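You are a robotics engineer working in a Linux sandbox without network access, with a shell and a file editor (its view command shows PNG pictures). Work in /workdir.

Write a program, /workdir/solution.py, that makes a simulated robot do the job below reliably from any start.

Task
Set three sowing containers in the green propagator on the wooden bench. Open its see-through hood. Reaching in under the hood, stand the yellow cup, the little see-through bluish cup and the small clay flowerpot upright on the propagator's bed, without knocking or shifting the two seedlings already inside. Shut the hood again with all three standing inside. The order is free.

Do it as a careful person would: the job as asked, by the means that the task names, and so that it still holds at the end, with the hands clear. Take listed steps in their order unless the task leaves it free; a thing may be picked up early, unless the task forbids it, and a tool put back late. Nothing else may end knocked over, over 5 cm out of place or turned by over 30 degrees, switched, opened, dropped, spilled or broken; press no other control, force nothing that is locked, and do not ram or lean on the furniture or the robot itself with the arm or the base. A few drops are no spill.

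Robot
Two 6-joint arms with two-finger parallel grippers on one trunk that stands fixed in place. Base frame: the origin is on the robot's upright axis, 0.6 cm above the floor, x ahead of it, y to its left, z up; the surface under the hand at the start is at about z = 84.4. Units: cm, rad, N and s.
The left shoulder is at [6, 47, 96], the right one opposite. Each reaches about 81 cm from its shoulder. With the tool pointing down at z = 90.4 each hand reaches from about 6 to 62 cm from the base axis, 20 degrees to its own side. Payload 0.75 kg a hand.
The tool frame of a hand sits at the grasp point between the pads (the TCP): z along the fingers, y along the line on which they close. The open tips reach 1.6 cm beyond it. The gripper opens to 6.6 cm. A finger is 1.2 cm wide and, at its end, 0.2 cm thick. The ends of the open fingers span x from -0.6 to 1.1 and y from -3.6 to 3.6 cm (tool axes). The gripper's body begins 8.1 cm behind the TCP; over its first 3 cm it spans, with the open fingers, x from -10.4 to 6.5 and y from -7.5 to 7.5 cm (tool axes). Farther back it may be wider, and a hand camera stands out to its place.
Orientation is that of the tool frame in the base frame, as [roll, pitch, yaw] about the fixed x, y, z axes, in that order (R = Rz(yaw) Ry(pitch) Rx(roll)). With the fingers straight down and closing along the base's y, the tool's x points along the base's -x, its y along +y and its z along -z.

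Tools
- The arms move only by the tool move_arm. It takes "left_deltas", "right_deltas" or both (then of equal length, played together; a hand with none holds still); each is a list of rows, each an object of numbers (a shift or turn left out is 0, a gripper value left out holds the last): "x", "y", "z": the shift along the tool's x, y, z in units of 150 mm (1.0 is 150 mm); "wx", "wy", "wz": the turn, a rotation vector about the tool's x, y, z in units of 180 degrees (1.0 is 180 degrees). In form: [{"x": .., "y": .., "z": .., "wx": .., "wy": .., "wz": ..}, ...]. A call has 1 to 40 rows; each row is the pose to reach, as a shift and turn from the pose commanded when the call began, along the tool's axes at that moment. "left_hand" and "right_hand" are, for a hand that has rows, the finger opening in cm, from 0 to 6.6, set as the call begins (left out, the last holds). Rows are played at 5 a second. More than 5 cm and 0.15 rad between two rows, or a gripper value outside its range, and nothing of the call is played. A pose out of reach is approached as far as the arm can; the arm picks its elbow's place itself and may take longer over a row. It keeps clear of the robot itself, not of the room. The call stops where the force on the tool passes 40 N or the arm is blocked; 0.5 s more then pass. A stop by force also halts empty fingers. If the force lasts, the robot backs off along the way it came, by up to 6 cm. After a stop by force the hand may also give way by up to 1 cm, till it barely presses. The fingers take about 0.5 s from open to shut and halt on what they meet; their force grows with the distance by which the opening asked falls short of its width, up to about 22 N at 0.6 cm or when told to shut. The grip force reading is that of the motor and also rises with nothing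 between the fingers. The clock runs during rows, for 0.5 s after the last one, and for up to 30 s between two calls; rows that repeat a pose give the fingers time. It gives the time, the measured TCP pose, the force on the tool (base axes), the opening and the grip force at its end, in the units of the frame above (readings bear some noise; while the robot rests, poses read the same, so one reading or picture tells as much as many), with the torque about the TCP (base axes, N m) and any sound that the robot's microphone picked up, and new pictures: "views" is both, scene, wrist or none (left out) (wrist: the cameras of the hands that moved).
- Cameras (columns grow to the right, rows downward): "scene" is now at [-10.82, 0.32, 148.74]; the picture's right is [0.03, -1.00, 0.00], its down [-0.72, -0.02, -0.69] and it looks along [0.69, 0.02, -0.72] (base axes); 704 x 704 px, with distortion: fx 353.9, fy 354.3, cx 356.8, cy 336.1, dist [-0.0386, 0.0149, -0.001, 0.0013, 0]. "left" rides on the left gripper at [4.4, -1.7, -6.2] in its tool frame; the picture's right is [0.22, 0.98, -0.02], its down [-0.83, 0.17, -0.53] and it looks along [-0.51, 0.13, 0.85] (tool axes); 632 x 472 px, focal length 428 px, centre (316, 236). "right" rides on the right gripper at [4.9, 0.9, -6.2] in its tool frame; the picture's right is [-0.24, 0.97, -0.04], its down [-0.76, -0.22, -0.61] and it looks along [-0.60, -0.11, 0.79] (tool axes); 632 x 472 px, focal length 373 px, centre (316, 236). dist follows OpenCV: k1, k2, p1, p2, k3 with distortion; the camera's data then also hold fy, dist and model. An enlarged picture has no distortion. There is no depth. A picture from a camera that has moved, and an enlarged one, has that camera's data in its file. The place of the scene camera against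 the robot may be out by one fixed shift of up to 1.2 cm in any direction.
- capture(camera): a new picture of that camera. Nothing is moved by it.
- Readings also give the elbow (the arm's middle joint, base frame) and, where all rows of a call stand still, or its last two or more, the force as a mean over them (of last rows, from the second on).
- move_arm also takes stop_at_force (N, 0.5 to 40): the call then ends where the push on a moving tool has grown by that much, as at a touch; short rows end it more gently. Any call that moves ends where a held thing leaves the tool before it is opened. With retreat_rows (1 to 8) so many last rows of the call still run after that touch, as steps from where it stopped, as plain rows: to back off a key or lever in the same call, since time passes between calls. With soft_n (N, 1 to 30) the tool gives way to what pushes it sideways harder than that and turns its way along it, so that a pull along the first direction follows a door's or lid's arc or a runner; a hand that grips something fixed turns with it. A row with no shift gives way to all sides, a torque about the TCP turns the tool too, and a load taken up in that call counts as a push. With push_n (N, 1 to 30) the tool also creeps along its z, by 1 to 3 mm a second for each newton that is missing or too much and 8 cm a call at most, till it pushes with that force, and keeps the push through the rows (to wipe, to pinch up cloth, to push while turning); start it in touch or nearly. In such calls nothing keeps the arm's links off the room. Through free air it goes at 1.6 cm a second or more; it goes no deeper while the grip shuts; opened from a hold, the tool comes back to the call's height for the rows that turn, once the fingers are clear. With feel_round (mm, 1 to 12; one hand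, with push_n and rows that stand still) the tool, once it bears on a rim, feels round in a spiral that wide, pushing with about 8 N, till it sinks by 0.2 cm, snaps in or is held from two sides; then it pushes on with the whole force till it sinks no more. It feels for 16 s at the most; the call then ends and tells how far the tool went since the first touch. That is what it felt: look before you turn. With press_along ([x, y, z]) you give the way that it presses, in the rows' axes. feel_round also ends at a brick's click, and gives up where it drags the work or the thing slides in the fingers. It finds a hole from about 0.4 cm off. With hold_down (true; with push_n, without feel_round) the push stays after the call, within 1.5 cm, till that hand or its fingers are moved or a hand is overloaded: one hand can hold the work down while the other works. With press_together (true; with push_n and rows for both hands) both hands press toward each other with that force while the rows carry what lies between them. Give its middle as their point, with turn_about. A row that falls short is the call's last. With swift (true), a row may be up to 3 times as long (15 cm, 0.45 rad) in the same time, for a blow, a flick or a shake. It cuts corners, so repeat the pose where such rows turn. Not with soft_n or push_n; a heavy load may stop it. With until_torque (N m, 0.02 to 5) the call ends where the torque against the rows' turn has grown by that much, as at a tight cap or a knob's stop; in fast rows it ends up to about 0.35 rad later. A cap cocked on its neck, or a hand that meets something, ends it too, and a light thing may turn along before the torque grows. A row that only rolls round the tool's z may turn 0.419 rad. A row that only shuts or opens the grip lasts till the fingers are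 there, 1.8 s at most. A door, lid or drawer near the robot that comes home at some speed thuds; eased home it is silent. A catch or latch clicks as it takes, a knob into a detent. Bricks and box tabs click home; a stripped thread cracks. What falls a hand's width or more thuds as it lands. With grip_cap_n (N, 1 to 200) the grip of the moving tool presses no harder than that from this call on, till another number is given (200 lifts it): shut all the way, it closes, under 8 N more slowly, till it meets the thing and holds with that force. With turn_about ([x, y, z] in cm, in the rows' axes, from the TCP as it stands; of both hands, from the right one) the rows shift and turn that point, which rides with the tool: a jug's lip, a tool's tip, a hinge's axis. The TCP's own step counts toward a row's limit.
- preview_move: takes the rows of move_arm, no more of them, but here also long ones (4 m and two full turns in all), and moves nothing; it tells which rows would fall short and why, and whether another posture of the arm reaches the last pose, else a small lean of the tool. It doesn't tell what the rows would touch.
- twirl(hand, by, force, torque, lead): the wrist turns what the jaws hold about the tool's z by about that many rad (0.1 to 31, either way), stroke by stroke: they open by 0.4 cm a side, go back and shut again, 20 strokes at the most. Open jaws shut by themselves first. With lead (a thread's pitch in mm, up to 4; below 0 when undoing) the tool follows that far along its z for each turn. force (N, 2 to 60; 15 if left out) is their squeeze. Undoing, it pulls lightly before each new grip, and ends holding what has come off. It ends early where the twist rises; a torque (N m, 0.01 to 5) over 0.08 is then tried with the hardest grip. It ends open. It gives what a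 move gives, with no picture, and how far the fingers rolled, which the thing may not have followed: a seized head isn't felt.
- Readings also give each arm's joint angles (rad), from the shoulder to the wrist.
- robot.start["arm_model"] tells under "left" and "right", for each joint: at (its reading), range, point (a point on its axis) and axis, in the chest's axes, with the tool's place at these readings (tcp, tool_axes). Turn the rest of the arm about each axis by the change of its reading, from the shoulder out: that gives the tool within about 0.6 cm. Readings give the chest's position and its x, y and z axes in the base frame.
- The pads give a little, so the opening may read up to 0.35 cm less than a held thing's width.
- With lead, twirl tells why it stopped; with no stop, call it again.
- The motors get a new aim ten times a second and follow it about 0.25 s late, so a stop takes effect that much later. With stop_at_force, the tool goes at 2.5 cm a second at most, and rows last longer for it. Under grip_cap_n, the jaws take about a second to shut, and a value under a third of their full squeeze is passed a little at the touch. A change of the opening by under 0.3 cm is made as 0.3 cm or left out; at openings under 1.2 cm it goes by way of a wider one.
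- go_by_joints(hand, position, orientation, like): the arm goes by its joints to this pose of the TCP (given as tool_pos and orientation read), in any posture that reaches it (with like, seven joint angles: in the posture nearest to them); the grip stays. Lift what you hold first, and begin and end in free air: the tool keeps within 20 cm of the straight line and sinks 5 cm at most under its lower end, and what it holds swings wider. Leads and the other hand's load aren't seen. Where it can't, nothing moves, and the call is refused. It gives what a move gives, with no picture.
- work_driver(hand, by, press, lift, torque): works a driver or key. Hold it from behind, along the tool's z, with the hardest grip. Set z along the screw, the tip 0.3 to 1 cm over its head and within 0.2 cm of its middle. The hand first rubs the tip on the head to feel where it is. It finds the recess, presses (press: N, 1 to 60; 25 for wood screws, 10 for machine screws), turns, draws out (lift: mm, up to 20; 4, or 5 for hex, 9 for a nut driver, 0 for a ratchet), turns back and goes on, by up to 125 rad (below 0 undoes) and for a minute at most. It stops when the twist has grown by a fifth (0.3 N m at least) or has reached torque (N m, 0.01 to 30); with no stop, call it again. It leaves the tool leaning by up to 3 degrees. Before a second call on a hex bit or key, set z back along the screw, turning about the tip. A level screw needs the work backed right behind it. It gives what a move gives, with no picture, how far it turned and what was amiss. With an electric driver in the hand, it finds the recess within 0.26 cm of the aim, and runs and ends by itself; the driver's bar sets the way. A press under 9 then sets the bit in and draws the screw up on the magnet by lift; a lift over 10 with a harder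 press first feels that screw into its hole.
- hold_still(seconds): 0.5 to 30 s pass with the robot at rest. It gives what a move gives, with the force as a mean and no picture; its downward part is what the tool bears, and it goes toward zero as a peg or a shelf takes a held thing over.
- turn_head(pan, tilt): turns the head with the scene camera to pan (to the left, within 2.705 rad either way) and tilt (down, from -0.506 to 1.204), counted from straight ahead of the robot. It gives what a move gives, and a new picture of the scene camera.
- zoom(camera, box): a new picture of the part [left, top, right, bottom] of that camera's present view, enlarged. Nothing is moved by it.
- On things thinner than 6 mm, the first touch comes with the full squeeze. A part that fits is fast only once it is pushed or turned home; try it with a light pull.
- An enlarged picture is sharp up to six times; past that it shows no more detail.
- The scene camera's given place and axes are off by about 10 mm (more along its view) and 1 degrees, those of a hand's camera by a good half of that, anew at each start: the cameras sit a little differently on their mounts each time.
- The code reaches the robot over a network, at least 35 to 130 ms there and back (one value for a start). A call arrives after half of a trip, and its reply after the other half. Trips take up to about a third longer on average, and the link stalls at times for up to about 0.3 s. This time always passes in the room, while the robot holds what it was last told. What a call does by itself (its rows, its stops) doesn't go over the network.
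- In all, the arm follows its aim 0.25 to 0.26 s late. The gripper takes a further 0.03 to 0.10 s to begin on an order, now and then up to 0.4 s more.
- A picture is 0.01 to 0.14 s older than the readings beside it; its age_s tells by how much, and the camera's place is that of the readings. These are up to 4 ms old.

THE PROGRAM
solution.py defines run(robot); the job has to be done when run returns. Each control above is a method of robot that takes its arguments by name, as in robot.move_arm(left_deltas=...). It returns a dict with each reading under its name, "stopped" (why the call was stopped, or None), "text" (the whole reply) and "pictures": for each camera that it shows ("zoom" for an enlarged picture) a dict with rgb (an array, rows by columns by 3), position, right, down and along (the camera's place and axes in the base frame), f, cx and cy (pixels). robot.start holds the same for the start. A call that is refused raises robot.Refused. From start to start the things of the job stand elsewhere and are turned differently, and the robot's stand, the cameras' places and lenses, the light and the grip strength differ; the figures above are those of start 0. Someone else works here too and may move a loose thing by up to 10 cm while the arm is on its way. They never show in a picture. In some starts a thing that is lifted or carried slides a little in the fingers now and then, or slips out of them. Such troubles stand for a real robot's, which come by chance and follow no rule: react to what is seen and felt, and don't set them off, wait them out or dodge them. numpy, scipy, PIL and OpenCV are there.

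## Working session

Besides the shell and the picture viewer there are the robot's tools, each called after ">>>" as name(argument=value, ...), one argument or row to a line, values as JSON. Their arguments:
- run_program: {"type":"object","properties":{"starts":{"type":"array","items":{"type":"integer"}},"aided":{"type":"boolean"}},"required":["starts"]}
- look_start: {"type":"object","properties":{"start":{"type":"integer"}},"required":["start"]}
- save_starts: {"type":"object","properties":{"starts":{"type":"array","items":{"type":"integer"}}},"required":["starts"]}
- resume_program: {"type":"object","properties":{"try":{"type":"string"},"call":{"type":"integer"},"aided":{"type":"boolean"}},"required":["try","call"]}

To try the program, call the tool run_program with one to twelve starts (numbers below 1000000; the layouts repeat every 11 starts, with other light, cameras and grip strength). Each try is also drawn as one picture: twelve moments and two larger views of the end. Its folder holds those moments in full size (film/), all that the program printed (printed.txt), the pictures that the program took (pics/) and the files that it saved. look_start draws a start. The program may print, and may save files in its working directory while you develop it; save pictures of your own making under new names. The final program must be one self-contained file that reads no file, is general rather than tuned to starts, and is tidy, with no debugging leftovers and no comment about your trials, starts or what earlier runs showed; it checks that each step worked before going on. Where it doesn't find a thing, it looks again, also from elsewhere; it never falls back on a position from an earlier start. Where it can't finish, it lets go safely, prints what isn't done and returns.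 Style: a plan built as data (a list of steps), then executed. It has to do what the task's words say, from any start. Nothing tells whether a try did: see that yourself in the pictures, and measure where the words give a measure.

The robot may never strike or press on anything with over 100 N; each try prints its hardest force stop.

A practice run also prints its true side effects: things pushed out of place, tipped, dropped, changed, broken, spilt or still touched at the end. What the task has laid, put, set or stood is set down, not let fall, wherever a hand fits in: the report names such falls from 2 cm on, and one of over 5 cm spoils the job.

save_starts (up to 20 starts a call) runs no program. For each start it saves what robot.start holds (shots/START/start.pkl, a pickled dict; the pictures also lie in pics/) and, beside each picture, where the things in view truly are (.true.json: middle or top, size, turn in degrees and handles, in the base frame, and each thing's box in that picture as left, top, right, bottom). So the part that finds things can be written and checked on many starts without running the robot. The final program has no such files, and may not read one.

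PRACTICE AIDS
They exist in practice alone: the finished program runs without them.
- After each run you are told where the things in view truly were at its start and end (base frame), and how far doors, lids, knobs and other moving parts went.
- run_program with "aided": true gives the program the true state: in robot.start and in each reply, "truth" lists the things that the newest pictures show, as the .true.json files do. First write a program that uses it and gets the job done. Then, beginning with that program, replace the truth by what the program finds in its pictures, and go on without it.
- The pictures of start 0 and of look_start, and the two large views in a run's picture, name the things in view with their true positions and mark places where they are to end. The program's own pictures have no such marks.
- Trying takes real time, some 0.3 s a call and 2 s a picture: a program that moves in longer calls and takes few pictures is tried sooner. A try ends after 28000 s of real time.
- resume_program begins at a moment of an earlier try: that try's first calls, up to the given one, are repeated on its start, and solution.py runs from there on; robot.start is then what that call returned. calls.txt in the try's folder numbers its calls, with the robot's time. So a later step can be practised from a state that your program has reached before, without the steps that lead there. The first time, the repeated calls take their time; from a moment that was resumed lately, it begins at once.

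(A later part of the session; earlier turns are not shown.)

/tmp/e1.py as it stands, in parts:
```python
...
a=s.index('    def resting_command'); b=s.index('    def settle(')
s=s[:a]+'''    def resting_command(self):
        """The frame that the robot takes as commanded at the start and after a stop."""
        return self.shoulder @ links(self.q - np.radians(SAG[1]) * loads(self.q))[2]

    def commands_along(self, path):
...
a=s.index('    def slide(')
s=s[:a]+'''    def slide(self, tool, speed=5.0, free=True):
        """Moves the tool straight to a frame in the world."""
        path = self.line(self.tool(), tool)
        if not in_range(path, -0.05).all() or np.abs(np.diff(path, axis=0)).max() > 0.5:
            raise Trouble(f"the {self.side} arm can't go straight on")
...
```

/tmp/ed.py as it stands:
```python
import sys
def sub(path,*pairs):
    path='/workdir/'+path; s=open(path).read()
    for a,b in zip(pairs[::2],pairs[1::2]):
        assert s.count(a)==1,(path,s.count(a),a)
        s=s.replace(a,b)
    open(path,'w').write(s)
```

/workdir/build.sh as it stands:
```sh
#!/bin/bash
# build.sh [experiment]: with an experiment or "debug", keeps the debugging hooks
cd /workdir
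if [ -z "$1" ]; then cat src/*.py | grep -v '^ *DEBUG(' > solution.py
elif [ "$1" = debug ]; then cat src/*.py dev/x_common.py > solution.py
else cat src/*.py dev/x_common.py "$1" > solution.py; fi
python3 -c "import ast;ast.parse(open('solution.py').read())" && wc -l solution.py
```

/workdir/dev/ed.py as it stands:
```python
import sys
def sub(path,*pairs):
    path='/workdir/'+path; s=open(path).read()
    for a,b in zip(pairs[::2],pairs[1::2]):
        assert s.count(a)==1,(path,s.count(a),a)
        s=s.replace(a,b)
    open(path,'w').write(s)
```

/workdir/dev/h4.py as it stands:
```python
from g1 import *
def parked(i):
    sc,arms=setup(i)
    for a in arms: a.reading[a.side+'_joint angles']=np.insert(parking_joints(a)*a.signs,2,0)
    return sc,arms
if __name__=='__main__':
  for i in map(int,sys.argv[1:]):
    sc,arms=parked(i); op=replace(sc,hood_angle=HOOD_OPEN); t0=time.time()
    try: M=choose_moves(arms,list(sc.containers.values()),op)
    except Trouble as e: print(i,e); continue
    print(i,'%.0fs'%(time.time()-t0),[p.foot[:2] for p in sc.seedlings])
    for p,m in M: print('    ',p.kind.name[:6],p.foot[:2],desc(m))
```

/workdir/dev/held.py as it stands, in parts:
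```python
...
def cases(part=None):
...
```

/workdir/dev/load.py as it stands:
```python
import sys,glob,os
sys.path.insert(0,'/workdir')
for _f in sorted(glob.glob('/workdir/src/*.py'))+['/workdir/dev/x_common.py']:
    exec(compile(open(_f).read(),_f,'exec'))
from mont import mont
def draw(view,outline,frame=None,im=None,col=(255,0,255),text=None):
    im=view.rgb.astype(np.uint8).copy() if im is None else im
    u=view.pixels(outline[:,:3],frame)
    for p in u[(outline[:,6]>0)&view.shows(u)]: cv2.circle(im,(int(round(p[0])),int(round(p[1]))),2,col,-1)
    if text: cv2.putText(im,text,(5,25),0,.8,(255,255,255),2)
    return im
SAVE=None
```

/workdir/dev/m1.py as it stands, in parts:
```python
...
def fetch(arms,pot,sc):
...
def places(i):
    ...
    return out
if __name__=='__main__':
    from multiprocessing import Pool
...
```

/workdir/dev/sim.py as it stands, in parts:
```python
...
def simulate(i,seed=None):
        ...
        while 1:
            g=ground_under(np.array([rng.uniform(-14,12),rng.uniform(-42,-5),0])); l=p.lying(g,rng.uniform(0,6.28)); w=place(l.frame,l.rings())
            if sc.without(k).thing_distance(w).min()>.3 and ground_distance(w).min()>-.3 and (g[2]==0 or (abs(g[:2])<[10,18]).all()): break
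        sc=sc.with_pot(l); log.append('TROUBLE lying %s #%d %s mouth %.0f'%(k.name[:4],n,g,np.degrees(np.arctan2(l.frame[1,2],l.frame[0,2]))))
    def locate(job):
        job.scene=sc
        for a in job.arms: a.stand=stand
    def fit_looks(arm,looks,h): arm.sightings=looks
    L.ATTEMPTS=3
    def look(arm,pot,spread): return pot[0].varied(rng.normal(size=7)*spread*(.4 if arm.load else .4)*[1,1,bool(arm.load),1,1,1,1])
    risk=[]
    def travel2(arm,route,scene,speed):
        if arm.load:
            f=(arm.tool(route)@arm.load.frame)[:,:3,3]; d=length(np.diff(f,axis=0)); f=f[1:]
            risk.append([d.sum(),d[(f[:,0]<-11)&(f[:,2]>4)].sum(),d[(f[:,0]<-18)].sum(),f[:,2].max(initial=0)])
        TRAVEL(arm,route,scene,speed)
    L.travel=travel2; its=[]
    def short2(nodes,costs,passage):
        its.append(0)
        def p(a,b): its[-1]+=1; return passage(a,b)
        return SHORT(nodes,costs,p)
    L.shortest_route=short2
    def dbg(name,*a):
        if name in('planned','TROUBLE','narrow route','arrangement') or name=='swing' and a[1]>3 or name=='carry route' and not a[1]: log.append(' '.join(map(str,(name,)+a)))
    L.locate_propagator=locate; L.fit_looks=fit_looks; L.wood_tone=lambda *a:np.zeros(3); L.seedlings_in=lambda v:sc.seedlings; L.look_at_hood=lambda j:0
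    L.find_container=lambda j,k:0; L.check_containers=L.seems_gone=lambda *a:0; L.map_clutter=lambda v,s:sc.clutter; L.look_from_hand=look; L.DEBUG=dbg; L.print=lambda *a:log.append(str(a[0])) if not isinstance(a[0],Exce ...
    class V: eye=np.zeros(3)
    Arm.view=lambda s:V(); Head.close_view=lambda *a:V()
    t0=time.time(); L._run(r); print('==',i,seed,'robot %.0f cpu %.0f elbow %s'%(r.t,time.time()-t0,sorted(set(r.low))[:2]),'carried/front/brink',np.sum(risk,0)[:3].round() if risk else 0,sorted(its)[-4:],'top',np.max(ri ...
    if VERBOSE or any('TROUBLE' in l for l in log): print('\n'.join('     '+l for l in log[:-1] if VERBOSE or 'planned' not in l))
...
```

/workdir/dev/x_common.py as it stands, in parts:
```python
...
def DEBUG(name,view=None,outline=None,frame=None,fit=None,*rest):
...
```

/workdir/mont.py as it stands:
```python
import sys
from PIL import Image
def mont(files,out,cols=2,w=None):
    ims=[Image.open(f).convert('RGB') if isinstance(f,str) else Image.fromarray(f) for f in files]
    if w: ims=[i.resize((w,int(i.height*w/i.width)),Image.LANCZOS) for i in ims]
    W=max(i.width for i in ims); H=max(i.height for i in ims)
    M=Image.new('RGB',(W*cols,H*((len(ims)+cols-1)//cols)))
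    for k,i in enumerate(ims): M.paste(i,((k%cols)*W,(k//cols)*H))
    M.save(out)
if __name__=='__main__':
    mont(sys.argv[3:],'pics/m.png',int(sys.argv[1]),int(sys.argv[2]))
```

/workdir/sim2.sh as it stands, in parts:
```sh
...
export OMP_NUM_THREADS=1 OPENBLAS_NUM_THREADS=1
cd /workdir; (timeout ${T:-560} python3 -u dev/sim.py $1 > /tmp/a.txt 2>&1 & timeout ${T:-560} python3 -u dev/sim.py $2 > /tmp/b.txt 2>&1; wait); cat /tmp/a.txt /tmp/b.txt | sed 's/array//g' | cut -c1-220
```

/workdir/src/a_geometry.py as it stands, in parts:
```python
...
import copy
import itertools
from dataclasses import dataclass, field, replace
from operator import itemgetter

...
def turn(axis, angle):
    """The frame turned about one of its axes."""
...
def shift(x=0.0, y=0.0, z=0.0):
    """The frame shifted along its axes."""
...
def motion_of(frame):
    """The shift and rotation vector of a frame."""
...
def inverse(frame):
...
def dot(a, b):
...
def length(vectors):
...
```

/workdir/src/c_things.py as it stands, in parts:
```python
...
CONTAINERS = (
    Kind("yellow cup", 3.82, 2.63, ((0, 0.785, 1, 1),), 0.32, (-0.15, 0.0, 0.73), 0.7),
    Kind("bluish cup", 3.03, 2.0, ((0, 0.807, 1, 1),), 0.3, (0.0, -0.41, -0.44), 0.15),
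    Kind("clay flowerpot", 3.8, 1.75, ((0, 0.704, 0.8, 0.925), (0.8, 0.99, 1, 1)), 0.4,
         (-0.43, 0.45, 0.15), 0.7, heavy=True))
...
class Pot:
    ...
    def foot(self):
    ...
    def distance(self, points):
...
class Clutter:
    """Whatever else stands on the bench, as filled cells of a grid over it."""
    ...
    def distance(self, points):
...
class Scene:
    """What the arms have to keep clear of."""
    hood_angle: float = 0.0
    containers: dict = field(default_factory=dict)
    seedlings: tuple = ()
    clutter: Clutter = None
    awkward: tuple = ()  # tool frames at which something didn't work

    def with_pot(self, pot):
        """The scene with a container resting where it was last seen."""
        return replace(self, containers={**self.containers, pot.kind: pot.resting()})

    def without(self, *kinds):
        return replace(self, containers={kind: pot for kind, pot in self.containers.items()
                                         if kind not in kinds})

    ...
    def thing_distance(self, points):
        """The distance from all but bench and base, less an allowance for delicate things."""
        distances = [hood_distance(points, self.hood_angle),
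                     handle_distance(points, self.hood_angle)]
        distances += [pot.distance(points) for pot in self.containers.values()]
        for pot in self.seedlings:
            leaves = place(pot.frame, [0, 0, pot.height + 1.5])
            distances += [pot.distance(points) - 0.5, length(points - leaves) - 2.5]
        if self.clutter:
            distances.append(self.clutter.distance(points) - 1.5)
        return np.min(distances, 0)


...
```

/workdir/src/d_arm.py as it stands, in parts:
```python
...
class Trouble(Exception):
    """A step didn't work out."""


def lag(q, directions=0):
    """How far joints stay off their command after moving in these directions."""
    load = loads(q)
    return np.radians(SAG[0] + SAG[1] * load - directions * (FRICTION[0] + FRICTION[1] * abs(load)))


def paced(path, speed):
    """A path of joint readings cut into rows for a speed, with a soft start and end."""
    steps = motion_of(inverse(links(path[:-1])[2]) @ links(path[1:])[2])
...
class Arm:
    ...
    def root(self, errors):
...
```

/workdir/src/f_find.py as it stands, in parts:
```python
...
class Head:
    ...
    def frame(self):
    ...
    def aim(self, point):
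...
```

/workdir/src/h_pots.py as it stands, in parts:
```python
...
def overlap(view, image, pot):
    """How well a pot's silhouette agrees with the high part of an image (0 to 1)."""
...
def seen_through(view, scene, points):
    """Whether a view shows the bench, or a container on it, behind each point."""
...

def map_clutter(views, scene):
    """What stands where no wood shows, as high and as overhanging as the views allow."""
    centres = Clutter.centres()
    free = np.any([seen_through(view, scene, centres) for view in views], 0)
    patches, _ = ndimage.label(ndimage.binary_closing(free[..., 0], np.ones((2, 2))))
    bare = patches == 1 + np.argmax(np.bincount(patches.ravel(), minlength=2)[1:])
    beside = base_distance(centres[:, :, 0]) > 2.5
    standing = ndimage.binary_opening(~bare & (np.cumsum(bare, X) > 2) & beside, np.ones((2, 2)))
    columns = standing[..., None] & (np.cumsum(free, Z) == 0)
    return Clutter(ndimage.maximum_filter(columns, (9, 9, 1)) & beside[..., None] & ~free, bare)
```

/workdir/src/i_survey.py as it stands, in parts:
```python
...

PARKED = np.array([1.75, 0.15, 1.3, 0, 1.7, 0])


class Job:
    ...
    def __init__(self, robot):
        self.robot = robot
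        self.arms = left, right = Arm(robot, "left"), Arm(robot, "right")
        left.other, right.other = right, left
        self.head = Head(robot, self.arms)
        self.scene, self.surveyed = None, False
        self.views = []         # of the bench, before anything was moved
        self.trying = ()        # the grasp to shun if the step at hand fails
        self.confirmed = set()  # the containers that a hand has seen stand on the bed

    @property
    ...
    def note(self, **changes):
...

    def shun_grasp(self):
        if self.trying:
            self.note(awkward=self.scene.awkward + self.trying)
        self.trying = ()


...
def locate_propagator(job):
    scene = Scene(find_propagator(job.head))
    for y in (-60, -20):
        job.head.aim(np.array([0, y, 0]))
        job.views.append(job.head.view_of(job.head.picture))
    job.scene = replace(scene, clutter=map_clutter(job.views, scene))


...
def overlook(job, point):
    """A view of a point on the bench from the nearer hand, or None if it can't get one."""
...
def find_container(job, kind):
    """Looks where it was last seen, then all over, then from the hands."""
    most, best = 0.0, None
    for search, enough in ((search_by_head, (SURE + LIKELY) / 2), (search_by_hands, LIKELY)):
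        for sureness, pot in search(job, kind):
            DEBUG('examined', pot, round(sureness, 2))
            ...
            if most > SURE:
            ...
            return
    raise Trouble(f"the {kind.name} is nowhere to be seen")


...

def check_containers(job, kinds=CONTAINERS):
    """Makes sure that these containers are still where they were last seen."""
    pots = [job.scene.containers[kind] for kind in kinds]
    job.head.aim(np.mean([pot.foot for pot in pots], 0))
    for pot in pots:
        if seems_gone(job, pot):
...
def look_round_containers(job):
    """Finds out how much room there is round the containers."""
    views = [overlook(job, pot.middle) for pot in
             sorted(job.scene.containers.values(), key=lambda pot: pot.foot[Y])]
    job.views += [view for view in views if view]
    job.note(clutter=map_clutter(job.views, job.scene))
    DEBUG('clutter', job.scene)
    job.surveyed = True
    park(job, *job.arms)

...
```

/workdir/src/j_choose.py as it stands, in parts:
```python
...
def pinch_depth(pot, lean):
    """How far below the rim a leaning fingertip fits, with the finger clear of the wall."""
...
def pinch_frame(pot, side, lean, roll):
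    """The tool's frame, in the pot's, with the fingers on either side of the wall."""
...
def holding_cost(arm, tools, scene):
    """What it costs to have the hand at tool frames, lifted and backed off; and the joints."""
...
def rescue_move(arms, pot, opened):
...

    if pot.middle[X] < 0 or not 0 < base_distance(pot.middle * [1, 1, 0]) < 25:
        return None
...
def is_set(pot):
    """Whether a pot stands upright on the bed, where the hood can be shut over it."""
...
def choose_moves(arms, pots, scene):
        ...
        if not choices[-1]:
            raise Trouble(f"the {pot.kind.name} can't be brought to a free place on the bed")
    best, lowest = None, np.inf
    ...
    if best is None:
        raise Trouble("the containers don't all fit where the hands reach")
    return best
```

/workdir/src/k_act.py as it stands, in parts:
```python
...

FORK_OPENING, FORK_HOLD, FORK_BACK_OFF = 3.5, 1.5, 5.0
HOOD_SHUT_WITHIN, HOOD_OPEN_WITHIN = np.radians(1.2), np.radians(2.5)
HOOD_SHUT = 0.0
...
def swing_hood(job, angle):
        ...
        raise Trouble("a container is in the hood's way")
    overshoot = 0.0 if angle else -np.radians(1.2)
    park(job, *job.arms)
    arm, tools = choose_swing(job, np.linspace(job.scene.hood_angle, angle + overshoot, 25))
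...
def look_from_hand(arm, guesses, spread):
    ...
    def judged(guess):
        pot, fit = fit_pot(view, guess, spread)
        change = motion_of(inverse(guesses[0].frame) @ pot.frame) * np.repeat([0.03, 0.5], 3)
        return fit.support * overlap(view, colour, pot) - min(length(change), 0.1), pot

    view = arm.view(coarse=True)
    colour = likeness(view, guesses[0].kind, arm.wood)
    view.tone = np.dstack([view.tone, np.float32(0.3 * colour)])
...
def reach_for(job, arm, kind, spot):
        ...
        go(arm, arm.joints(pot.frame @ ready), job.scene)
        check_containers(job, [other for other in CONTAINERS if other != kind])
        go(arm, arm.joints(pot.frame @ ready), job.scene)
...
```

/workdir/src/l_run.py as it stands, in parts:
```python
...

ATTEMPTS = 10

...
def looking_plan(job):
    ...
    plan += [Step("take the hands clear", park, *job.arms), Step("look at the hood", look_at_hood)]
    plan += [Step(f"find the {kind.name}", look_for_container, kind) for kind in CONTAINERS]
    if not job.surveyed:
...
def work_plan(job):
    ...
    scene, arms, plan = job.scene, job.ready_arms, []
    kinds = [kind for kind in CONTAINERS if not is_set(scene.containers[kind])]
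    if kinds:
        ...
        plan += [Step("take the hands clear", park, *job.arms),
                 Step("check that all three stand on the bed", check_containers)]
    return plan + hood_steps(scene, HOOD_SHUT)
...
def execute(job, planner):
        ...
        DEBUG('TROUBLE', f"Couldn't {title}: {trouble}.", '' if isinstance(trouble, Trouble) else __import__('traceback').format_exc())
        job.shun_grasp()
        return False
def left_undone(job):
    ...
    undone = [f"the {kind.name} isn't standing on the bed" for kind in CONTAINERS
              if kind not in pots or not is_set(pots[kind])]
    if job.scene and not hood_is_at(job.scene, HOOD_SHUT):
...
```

```bash
cd /workdir; cat > dev/m2.py <<'E'
from m1 import *
def f(i):
    out=[]
    for sc,arms,p,P in places(i):
        for q in P:
            if q and fetch(arms,q,sc)>14:
                sh=[a.root(a.errors)[:3,3] for a in arms]
                HD=L.hood_distance; c1=fetch(arms,q,replace(sc,clutter=None)); L.hood_distance=lambda p,a:p[...,0]*0+99; c2=fetch(arms,q,replace(sc,clutter=None)); L.hood_distance=HD
                out.append('%d %s %s d%.0f c%.0f noclutter %.0f nohood %.0f'%(i,p.kind.name[:4],q.foot[:2].round(),min(length((s-q.foot)[:2]) for s in sh),fetch(arms,q,sc),c1,c2))
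    return out+['shoulder %s'%sh[0].round()]
if __name__=='__main__':
    from multiprocessing import Pool
    with Pool(2) as P: print('\n'.join(sum(P.map(f,[1,3,4,9,10],1),[])))
E
export OMP_NUM_THREADS=1 OPENBLAS_NUM_THREADS=1; python3 dev/m2.py; python3 mont.py 2 650 runs/023_start114/clutter.png runs/019_start14/clutter.png runs/019_start20/clutter.png runs/023_start120/clutter.png
```

```text
1 clay [ 42. -25.] d76 c15 noclutter 15 nohood 11
1 clay [ 40. -21.] d75 c16 noclutter 16 nohood 8
1 clay [ 37. -18.] d71 c15 noclutter 11 nohood 1
1 clay [ 33. -16.] d67 c34 noclutter 2 nohood 0
1 clay [ 40. -30.] d75 c26 noclutter 9 nohood 9
shoulder [-34. -23.  11.]
3 clay [ 27. -23.] d73 cinf noclutter inf nohood 4
3 clay [ 26. -20.] d72 cinf noclutter inf nohood 2
3 clay [ 24. -18.] d70 cinf noclutter inf nohood 2
3 clay [ 21. -17.] d67 cinf noclutter inf nohood 1
3 clay [ 19. -18.] d64 cinf noclutter inf nohood 1
3 clay [ 26. -25.] d73 c16 noclutter 16 nohood 3
3 clay [ 30. -23.] d76 cinf noclutter inf nohood 15
3 clay [ 29. -18.] d75 cinf noclutter inf nohood 9
3 clay [ 26. -15.] d71 cinf noclutter inf nohood 2
3 clay [ 21. -14.] d67 cinf noclutter inf nohood 1
3 clay [ 17. -15.] d62 cinf noclutter inf nohood 1
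3 clay [ 29. -27.] d76 c29 noclutter 29 nohood 13
shoulder [-45. -11.  12.]
4 clay [ 35. -24.] d73 c20 noclutter 8 nohood 4
4 clay [ 39. -27.] d78 cinf noclutter inf nohood inf
4 clay [ 38. -22.] d76 c26 noclutter 23 nohood 14
4 clay [ 35. -19.] d73 cinf noclutter 17 nohood 4
4 clay [ 30. -18.] d69 cinf noclutter 6 nohood 1
4 clay [ 35. -34.] d74 cinf noclutter 7 nohood 7
4 clay [ 38. -31.] d77 cinf noclutter 16 nohood 16
shoulder [-38. -23.  10.]
9 yell [ 15. -59.] d76 c17 noclutter 9 nohood 9
9 yell [ 14. -54.] d77 c22 noclutter 17 nohood 17
9 yell [  6. -68.] d63 cinf noclutter 0 nohood 0
9 yell [ 11. -66.] d68 cinf noclutter 1 nohood 1
9 yell [ 14. -63.] d72 c23 noclutter 3 nohood 3
9 clay [ 23. -35.] d76 c18 noclutter 18 nohood 14
9 clay [ 22. -40.] d77 c21 noclutter 21 nohood 20
shoulder [-45.  -1.  10.]
10 clay [ 25. -21.] d68 c19 noclutter 11 nohood 1
10 clay [ 22. -18.] d65 cinf noclutter inf nohood 1
10 clay [ 17. -16.] d60 cinf noclutter inf nohood 1
shoulder [-43. -15.  11.]
```

View /workdir/pics/m.png

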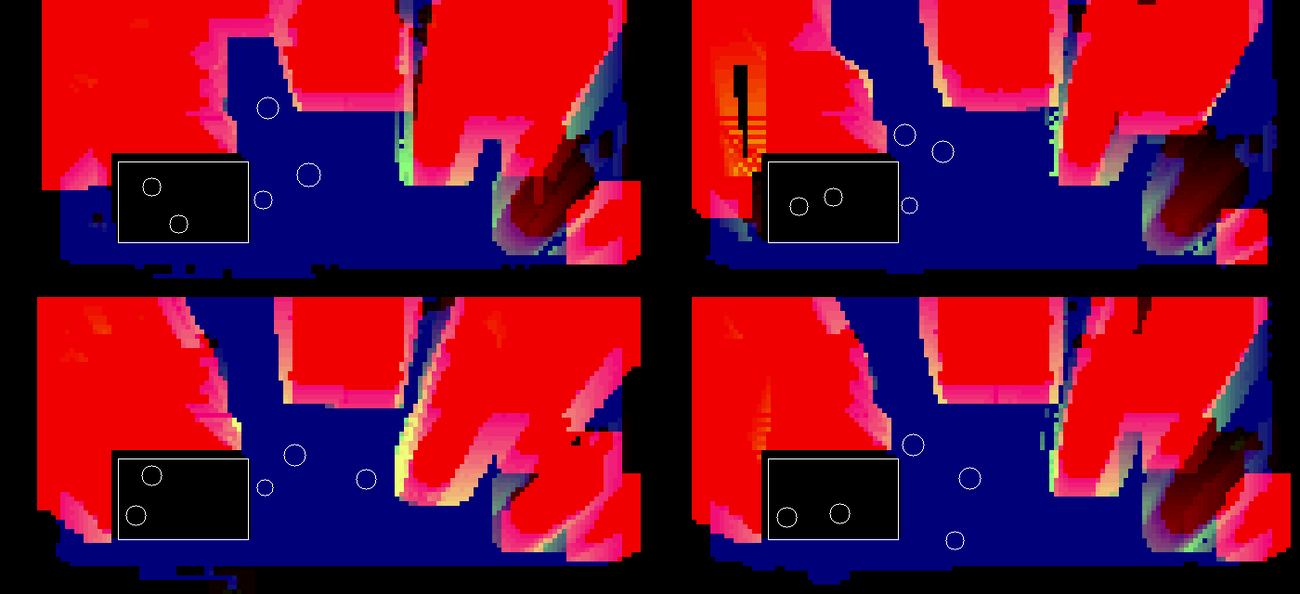

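```bash
cd /workdir && cat > dev/m3.py <<'E'
from m1 import *
PD=L.pinch_depth; B=Arm.balls
def fine(arms,pot,sc,leans,caps,rad=4):
    def balls(s,q,o): c,r=B(s,q,o); r[-12:-4]=rad; return c,r
    Arm.balls=balls; best=(np.inf,'')
    for cap in caps:
        L.pinch_depth=lambda p,l:np.minimum(PD(p,l),cap)
        PP=list(itertools.product((1,-1),np.radians(leans),(0,np.pi)))
        G=turn(Z,np.radians(np.arange(-90,90,5)))@np.array([L.pinch_frame(pot,*p) for p in PP])[:,None]
        for a in arms:
            c,q=holding_cost(a,pot.frame@G,replace(sc.without(*CONTAINERS),hood_angle=0)); le=np.array(PP)[:,1:2]; c=c+.6*(2.2-L.pinch_depth(pot,le))**2+33*np.maximum(le-.87,0)
            k=np.unravel_index(c.argmin(),c.shape); best=min(best,(c[k],'L%.0f d%.1f e%.2f'%(np.degrees(le[k[0],0]),L.pinch_depth(pot,le[k[0],0]),q[k][2])))
    L.pinch_depth=PD; Arm.balls=B
    return '%.0f %s'%best
def f(i):
    out=[]
    for sc,arms,p,P in places(i):
        for q in P+[p]:
            s=replace(sc,clutter=None)
            if q and fetch(arms,q,s)>12:
                le=[15,20,25,29,33,37,41,45,49,53,58,62]
                out.append('%d %s %s c%.0f | %s | %s | %s'%(i,p.kind.name[:4],q.foot[:2].round(),fetch(arms,q,s),fine(arms,q,s,le,[2.2]),fine(arms,q,s,le,[2.2,.9]),fine(arms,q,s,le,[2.2,.9],3.2)))
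    return out
if __name__=='__main__':
    from multiprocessing import Pool
    with Pool(2) as P: print('\n'.join(sum(P.map(f,[3,4,10],1),[])))
E
export OMP_NUM_THREADS=1 OPENBLAS_NUM_THREADS=1; python3 dev/m3.py; grep -h -A1 STOPPED runs/0[12]*/debug.txt | grep STOPPED | cut -c1-140 | head -12
```

```text
3 clay [ 27. -23.] cinf | inf  | inf  | inf 
3 clay [ 26. -20.] cinf | inf  | inf  | inf 
3 clay [ 24. -18.] cinf | inf  | inf  | inf 
3 clay [ 21. -17.] cinf | inf  | inf  | inf 
3 clay [ 19. -18.] cinf | inf  | inf  | inf 
3 clay [ 26. -25.] c16 | inf  | inf  | 34 L62 d0.6 e0.61
3 clay [ 30. -23.] cinf | inf  | inf  | inf 
3 clay [ 29. -18.] cinf | inf  | inf  | inf 
3 clay [ 26. -15.] cinf | inf  | inf  | inf 
3 clay [ 21. -14.] cinf | inf  | inf  | inf 
3 clay [ 17. -15.] cinf | inf  | inf  | inf 
3 clay [ 29. -27.] c29 | inf  | inf  | inf 
3 clay [ 21. -23.] c13 | 12 L53 d0.7 e0.80 | 12 L53 d0.7 e0.80 | 12 L53 d0.7 e0.80
4 clay [ 39. -27.] cinf | 25 L62 d0.6 e0.52 | 25 L62 d0.6 e0.52 | 25 L62 d0.6 e0.52
4 clay [ 38. -22.] c23 | 25 L62 d0.6 e0.53 | 25 L62 d0.6 e0.53 | 25 L62 d0.6 e0.53
4 clay [ 35. -19.] c17 | 14 L62 d0.6 e0.87 | 14 L62 d0.6 e0.87 | 14 L62 d0.6 e0.87
4 clay [ 38. -31.] c16 | 17 L62 d0.6 e0.68 | 17 L62 d0.6 e0.68 | 17 L62 d0.6 e0.68
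10 clay [ 22. -18.] cinf | 31 L62 d0.6 e0.63 | 31 L62 d0.6 e0.63 | 28 L58 d0.6 e0.55
10 clay [ 17. -16.] cinf | inf  | inf  | inf 
  # STOPPED stopped in row 3 (left hand): the force on the tool passed its limit at 40 N (the readings are from after the stop); the command
  # STOPPED stopped in row 4 (left hand): the force on the tool passed its limit at 40 N (the readings are from after the stop); the command
  # STOPPED stopped in row 6 (right hand): the force on the tool passed its limit at 40 N (the readings are from after the stop); the comman
  # STOPPED stopped in row 4 (right hand): the force on the tool passed its limit at 40 N (the readings are from after the stop); the comman
  # STOPPED stopped in row 6 (right hand): the force on the tool passed its limit at 40 N (the readings are from after the stop); the comman
  # STOPPED stopped in row 5 (right hand): the held thing left the tool; the commanded pose is now the measured one time: 382.4
```

```bash
cd /workdir && export OMP_NUM_THREADS=1 OPENBLAS_NUM_THREADS=1; python3 dev/mk_held.py runs/023_* | tail -3; python3 dev/held.py; python3 - <<'E'
import sys; sys.path.insert(0,'dev')
from held import *
print([(i,c['n'],c['pot'][0]) for i,c in cases()][-3:])
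E
```

```text
new p50/90/100 xy [0.21 0.57 0.85] z [0.25 0.47 0.78] tilt [0.82 2.89 4.75] | old [0.24 0.82 2.98] [0.24 0.61 2.25]

[(43, 24, 2), (44, 24, 2), (45, 24, 2)]Traceback (most recent call last):
  File "/workdir/dev/mk_held.py", line 36, in <module>
    o=build(d); pickle.dump(o,open(d+'/held.pkl','wb')); print(d,[len(c['looks']) for c in o])
  File "/workdir/dev/mk_held.py", line 5, in build
    n=int(d.split('start')[1]); sc,arms=setup(n); A={a.side:a for a in arms}
                                        ~~~~~^^^
  File "/workdir/dev/g1.py", line 6, in setup
    r=FakeRobot(i); sc,stand=truth_scene(truth(i)); arms=[Arm(r,s) for s in SIDES]
  File "/workdir/dev/g1.py", line 4, in __init__
    def __init__(s,i): s.start=pickle.load(open(f'/workdir/shots/{i}/start.pkl','rb'))
                                           ~~~~^^^^^^^^^^^^^^^^^^^^^^^^^^^^^^^^^^^^^^
FileNotFoundError: [Errno 2] No such file or directory: '/workdir/shots/110/start.pkl'
```

>>> save_starts(
  starts=[110,111,114,116,118,120],
)

```text
shots/110: start.pkl, pics/000_scene.true.json, pics/000_right.true.json, pics/000_left.true.json
shots/111: start.pkl, pics/000_scene.true.json, pics/000_right.true.json, pics/000_left.true.json
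shots/114: start.pkl, pics/000_scene.true.json, pics/000_right.true.json, pics/000_left.true.json
shots/116: start.pkl, pics/000_scene.true.json, pics/000_right.true.json, pics/000_left.true.json
shots/118: start.pkl, pics/000_scene.true.json, pics/000_right.true.json, pics/000_left.true.json
shots/120: start.pkl, pics/000_scene.true.json, pics/000_right.true.json, pics/000_left.true.json
```

```bash
cd /workdir && export OMP_NUM_THREADS=1 OPENBLAS_NUM_THREADS=1; python3 dev/mk_held.py runs/023_* | tail -3; python3 dev/held.py; python3 - <<'E'
import sys; sys.path.insert(0,'dev')
from held import *
print([(i,c['n'],c['pot'][0]) for i,c in cases()][-3:])
E
```

```text
runs/023_start116 [4, 2, 4, 3, 3]
runs/023_start118 [6, 4, 3]
runs/023_start120 [6, 3, 5]
new p50/90/100 xy [0.28 0.57 2.41] z [0.23 0.46 0.78] tilt [0.99 3.07 8.39] | old [0.3  0.8  2.98] [0.21 0.55 2.25]
42:[-0.3 -1.   0.5]11/3 63:[-0.7 -0.1 -0.3]10/3 63:[-0.5 -0.1 -0.1]2/7 63:[-2.4 -0.3  0.4]10/6 63:[-2.4 -0.   0.4]11/6 63:[-2.3  0.   0.6]11/7 64:[-0.3  0.6 -0.3]5/11
[(63, 120, 0), (64, 120, 1), (65, 120, 2)]
```

```bash
cd /workdir && export OMP_NUM_THREADS=1 OPENBLAS_NUM_THREADS=1; python3 dev/held.py "[63,64,42]"; grep -E 'planned|arrangement|hood' runs/023_start120/debug.txt | cut -c1-150 | head -12
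```

```text
new p50/90/100 xy [0.77 2.26 2.48] z [0.2  0.33 0.45] tilt [2.15 3.95 5.5 ] | old [0.87 2.46 2.61] [0.12 0.37 0.64]
63:[-2.4  0.5 -0.1]5/7 63:[-2.3 -0.2  0. ]5/6 63:[-2.2  0.1  0.1]5/6 63:[-2.2  0.1  0.2]5/7 64:[-0.3  0.6 -0.3]5/11
STEP look at the hood | call 39 t 127.8 real 234
  # hood 8.2 8.2
  # arrangement 58.8 58.7
  # planned yellow cup l 12.0 [-3.   7.2] lean 49 flip 0
  # planned bluish cup l 26.3 [ 3.  -8.4] lean 58 flip 1
  # planned clay flowerpot l 6.9 [ -5.  -13.2] lean 41 flip 1
STEP open the hood | call 57 t 166.0 real 427
  # hood 46.1 46.1
STEP look at the hood | call 110 t 297.4 real 681
  # hood 46.1 46.1
  # arrangement 48.4 48.3
  # planned bluish cup l 35.1 [ 1.5 -9.6] lean 58 flip 1
```

View /workdir/pics/m.png

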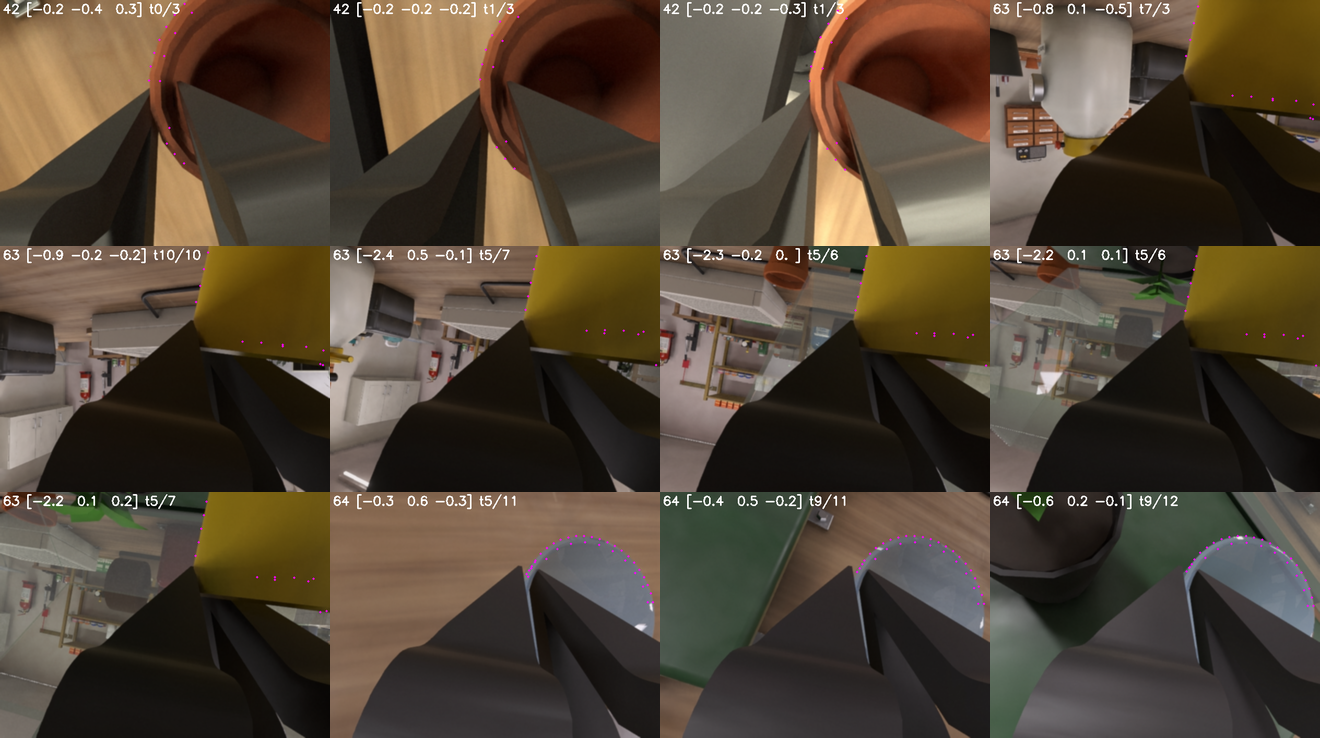

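```bash
cd /workdir && export OMP_NUM_THREADS=1 OPENBLAS_NUM_THREADS=1; python3 - <<'E'
import sys; sys.path.insert(0,'dev')
from ed import sub
sub('src/k_act.py','''        change = motion_of(inverse(guesses[0].frame) @ pot.frame) * np.repeat([0.03, 0.5], 3)
        return fit.support * overlap(view, colour, pot) - min(length(change), 0.1), pot
''','''        change = motion_of(inverse(guesses[0].frame @ rim) @ pot.frame @ rim)
        oddness = dot(change[:3] ** 2, stiffness) + min(0.5 * length(change[3:]), 0.08)
        return fit.support * overlap(view, colour, pot) - oddness, pot
''','''    view = arm.view(coarse=True)
    colour =''','''    rim, stiffness = shift(z=guesses[0].height), [0.05, 0.05, 0.02] if arm.load else [0.01] * 3
    view = arm.view(coarse=True)
    colour =''','''    overshoot = 0.0 if angle else -np.radians(1.2)
''','''    overshoot = FORK_PLAY if angle else -FORK_PLAY
''','''FORK_OPENING, FORK_HOLD, FORK_BACK_OFF = 3.5, 1.5, 5.0
''','''FORK_OPENING, FORK_HOLD, FORK_BACK_OFF, FORK_PLAY = 3.5, 1.5, 5.0, np.radians(1.2)
''')
E
python3 dev/held.py; python3 dev/ready.py | head -1
```

```text
new p50/90/100 xy [0.28 0.55 0.98] z [0.22 0.45 0.78] tilt [1.   2.96 6.56] | old [0.3  0.8  2.98] [0.21 0.55 2.25]
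63:[-0.7 -0.1 -0.3]10/3 63:[-0.5 -0.1 -0.1]2/7 63:[-1.  -0.1  0.5]9/7 64:[-0.3  0.6 -0.3]5/11
135 scatter [0.01 0.04 0.84] err [0.25 0.52 0.89] old [0.26 0.6  1.29] sure [0.38 0.56 0.73]
```

```bash
cd /workdir && export OMP_NUM_THREADS=1 OPENBLAS_NUM_THREADS=1; python3 - <<'E'
import sys; sys.path.insert(0,'dev')
from ed import sub
sub('src/a_geometry.py',"import itertools\n","import itertools\nfrom collections import Counter\n")
sub('src/d_arm.py','''    """A step didn't work out."""

''','''    """A step didn't work out."""


class Setback(Trouble):
    """A container can't be found, or no way to fetch it."""

    def __init__(self, kind, what):
        super().__init__(f"the {kind.name} {what}")
        self.kind = kind

''')
sub('src/c_things.py','''    clutter: Clutter = None
''','''    clutter: Clutter = None
    clutter_allowance: float = 1.5
''','self.clutter.distance(points) - 1.5','self.clutter.distance(points) - self.clutter_allowance')
sub('src/h_pots.py','''def map_clutter(views, scene):
    """What stands where no wood shows, as high and as overhanging as the views allow."""
    centres = Clutter.centres()
    free = np.any([seen_through(view, scene, centres) for view in views], 0)
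''','''def map_clutter(free):
    """What stands where no wood shows, as high and as overhanging as the free cells allow."""
    centres = Clutter.centres()
''')
sub('src/i_survey.py','''PARKED = np.array([1.75, 0.15, 1.3, 0, 1.7, 0])
''','''PARKED = np.array([1.75, 0.15, 1.3, 0, 1.7, 0])
MOST_SETBACKS = 3
''','''        self.views = []         # of the bench, before anything was moved
        self.trying = ()        # the grasp to shun if the step at hand fails
        self.confirmed = set()  # the containers that a hand has seen stand on the bed
''','''        self.views = []            # of the bench, since it was last surveyed
        self.free = False          # the cells over the bench that have been seen through
        self.trying = ()           # the grasp to shun if the step at hand fails
        self.confirmed = set()     # the containers that a hand has seen stand on the bed
        self.setbacks = Counter()  # for each container

    @property
    def kinds(self):
        """The containers that haven't been given up."""
        return [kind for kind in CONTAINERS if self.setbacks[kind] < MOST_SETBACKS]
''','''    def shun_grasp(self):
        if self.trying:
            self.note(awkward=self.scene.awkward + self.trying)
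        self.trying = ()
''','''    def note_clutter(self):
        for view in self.views:
            self.free = self.free | seen_through(view, self.scene, Clutter.centres())
        self.note(clutter=map_clutter(self.free))

    def learn_from(self, trouble):
        """Shuns a grasp that failed; after a setback, the bench is to be mapped more closely."""
        if self.trying:
            self.note(awkward=self.scene.awkward + self.trying)
        self.trying = ()
        if isinstance(trouble, Setback):
            self.setbacks[trouble.kind] += 1
            self.surveyed = False
            self.note(clutter_allowance=self.scene.clutter_allowance / 3)
''','''    job.scene = replace(scene, clutter=map_clutter(job.views, scene))
''','''    job.scene = scene
    job.note_clutter()
''','''    raise Trouble(f"the {kind.name} is nowhere to be seen")
''','''    raise Setback(kind, "is nowhere to be seen")
''','''def check_containers(job, kinds=CONTAINERS):
    """Makes sure that these containers are still where they were last seen."""
    pots = [job.scene.containers[kind] for kind in kinds]
    job.head.aim(np.mean([pot.foot for pot in pots], 0))
''','''def check_containers(job, but=None):
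    """Makes sure that the containers are still where they were last seen."""
    pots = [job.scene.containers[kind] for kind in job.kinds if kind != but]
    if pots:
        job.head.aim(np.mean([pot.foot for pot in pots], 0))
''','''    views = [overlook(job, pot.middle) for pot in
             sorted(job.scene.containers.values(), key=lambda pot: pot.foot[Y])]
    job.views += [view for view in views if view]
    job.note(clutter=map_clutter(job.views, job.scene))
    DEBUG('clutter', job.scene)
    job.surveyed = True
''','''    pots = sorted(job.scene.containers.values(), key=lambda pot: pot.foot[Y])
    job.views += filter(None, [overlook(job, pot.middle) for pot in pots if not is_set(pot)])
    job.note_clutter()
    DEBUG('clutter', job.scene)
    job.views, job.surveyed = [], True
''')
sub('src/j_choose.py','''raise Trouble(f"the {pot.kind.name} can't be brought to a free place on the bed")''','''raise Setback(pot.kind, "can't be brought to a free place on the bed")''',
'''raise Trouble("the containers don't all fit where the hands reach")''','''raise Setback(pots[0].kind, "doesn't fit in with the others where the hands reach")''','[1, 1, 0]) < 25','[1, 1, 0]) < 35')
sub('src/k_act.py','check_containers(job, [other for other in CONTAINERS if other != kind])','check_containers(job, but=kind)')
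sub('src/l_run.py','look_for_container, kind) for kind in CONTAINERS]','look_for_container, kind) for kind in job.kinds]',
'[kind for kind in CONTAINERS if not is_set(scene','[kind for kind in job.kinds if not is_set(scene',
'"check that all three stand on the bed"','"check that they all stand on the bed"',
'if kind not in pots or not is_set(pots[kind])]','if not (kind in job.kinds and kind in pots and is_set(pots[kind]))]',
'job.shun_grasp()','job.learn_from(trouble)','ATTEMPTS = 10','ATTEMPTS = 12')
sub('dev/sim.py','L.map_clutter=lambda v,s:sc.clutter','Job.note_clutter=lambda j:0','L.check_containers=L.seems_gone=lambda *a:0','L.check_containers=L.seems_gone=lambda *a,**k:0','L.ATTEMPTS=3','L.ATTEMPTS=5')
E
python3 dev/unused.py; ./sim2.sh "0:140 10" "6:126 3" | cut -c1-200
```

```text
[]
== 0 140 robot 173 cpu 3 elbow [1.17, 1.49] carried/front/brink 0 [16, 20, 21, 26] top 0 Not done: the clay flowerpot isn't standing on the bed.
     TROUBLE lying clay #2 [ -1.81 -33.89   0.  ] mouth 61
     Couldn't plan the next steps: the clay flowerpot can't be brought to a free place on the bed.
     TROUBLE Couldn't plan the next steps: the clay flowerpot can't be brought to a free place on the bed. 
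     Couldn't plan the next steps: the clay flowerpot can't be brought to a free place on the bed.
     TROUBLE Couldn't plan the next steps: the clay flowerpot can't be brought to a free place on the bed. 
     Couldn't plan the next steps: the clay flowerpot can't be brought to a free place on the bed.
     TROUBLE Couldn't plan the next steps: the clay flowerpot can't be brought to a free place on the bed. 
== 10 None robot 296 cpu 63 elbow [1.17, 1.24] carried/front/brink [152.  16.   0.] [28, 29, 102, 197] top 8.0 All three stand under the shut hood.
== 6 126 robot 346 cpu 93 elbow [0.72, 0.74] carried/front/brink [110.   0.   0.] [18, 20, 25, 36] top 8.0 Not done: the bluish cup isn't standing on the bed.
     TROUBLE lying blui #0 [ 11.46 -37.45   0.  ] mouth 37
     Couldn't plan the next steps: the bluish cup can't be brought to a free place on the bed.
     TROUBLE Couldn't plan the next steps: the bluish cup can't be brought to a free place on the bed. 
     Couldn't plan the next steps: the bluish cup can't be brought to a free place on the bed.
     TROUBLE Couldn't plan the next steps: the bluish cup can't be brought to a free place on the bed. 
     Couldn't plan the next steps: the bluish cup can't be brought to a free place on the bed.
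     TROUBLE Couldn't plan the next steps: the bluish cup can't be brought to a free place on the bed. 
     arrangement 25.4 25.3
== 3 None robot 324 cpu 64 elbow [0.66, 0.71] carried/front/brink [137.  25.   0.] [31, 35, 36, 38] top 8.0 All three stand under the shut hood.
```

```bash
cd /workdir && ./build.sh debug
```

```text
2477 solution.py
```

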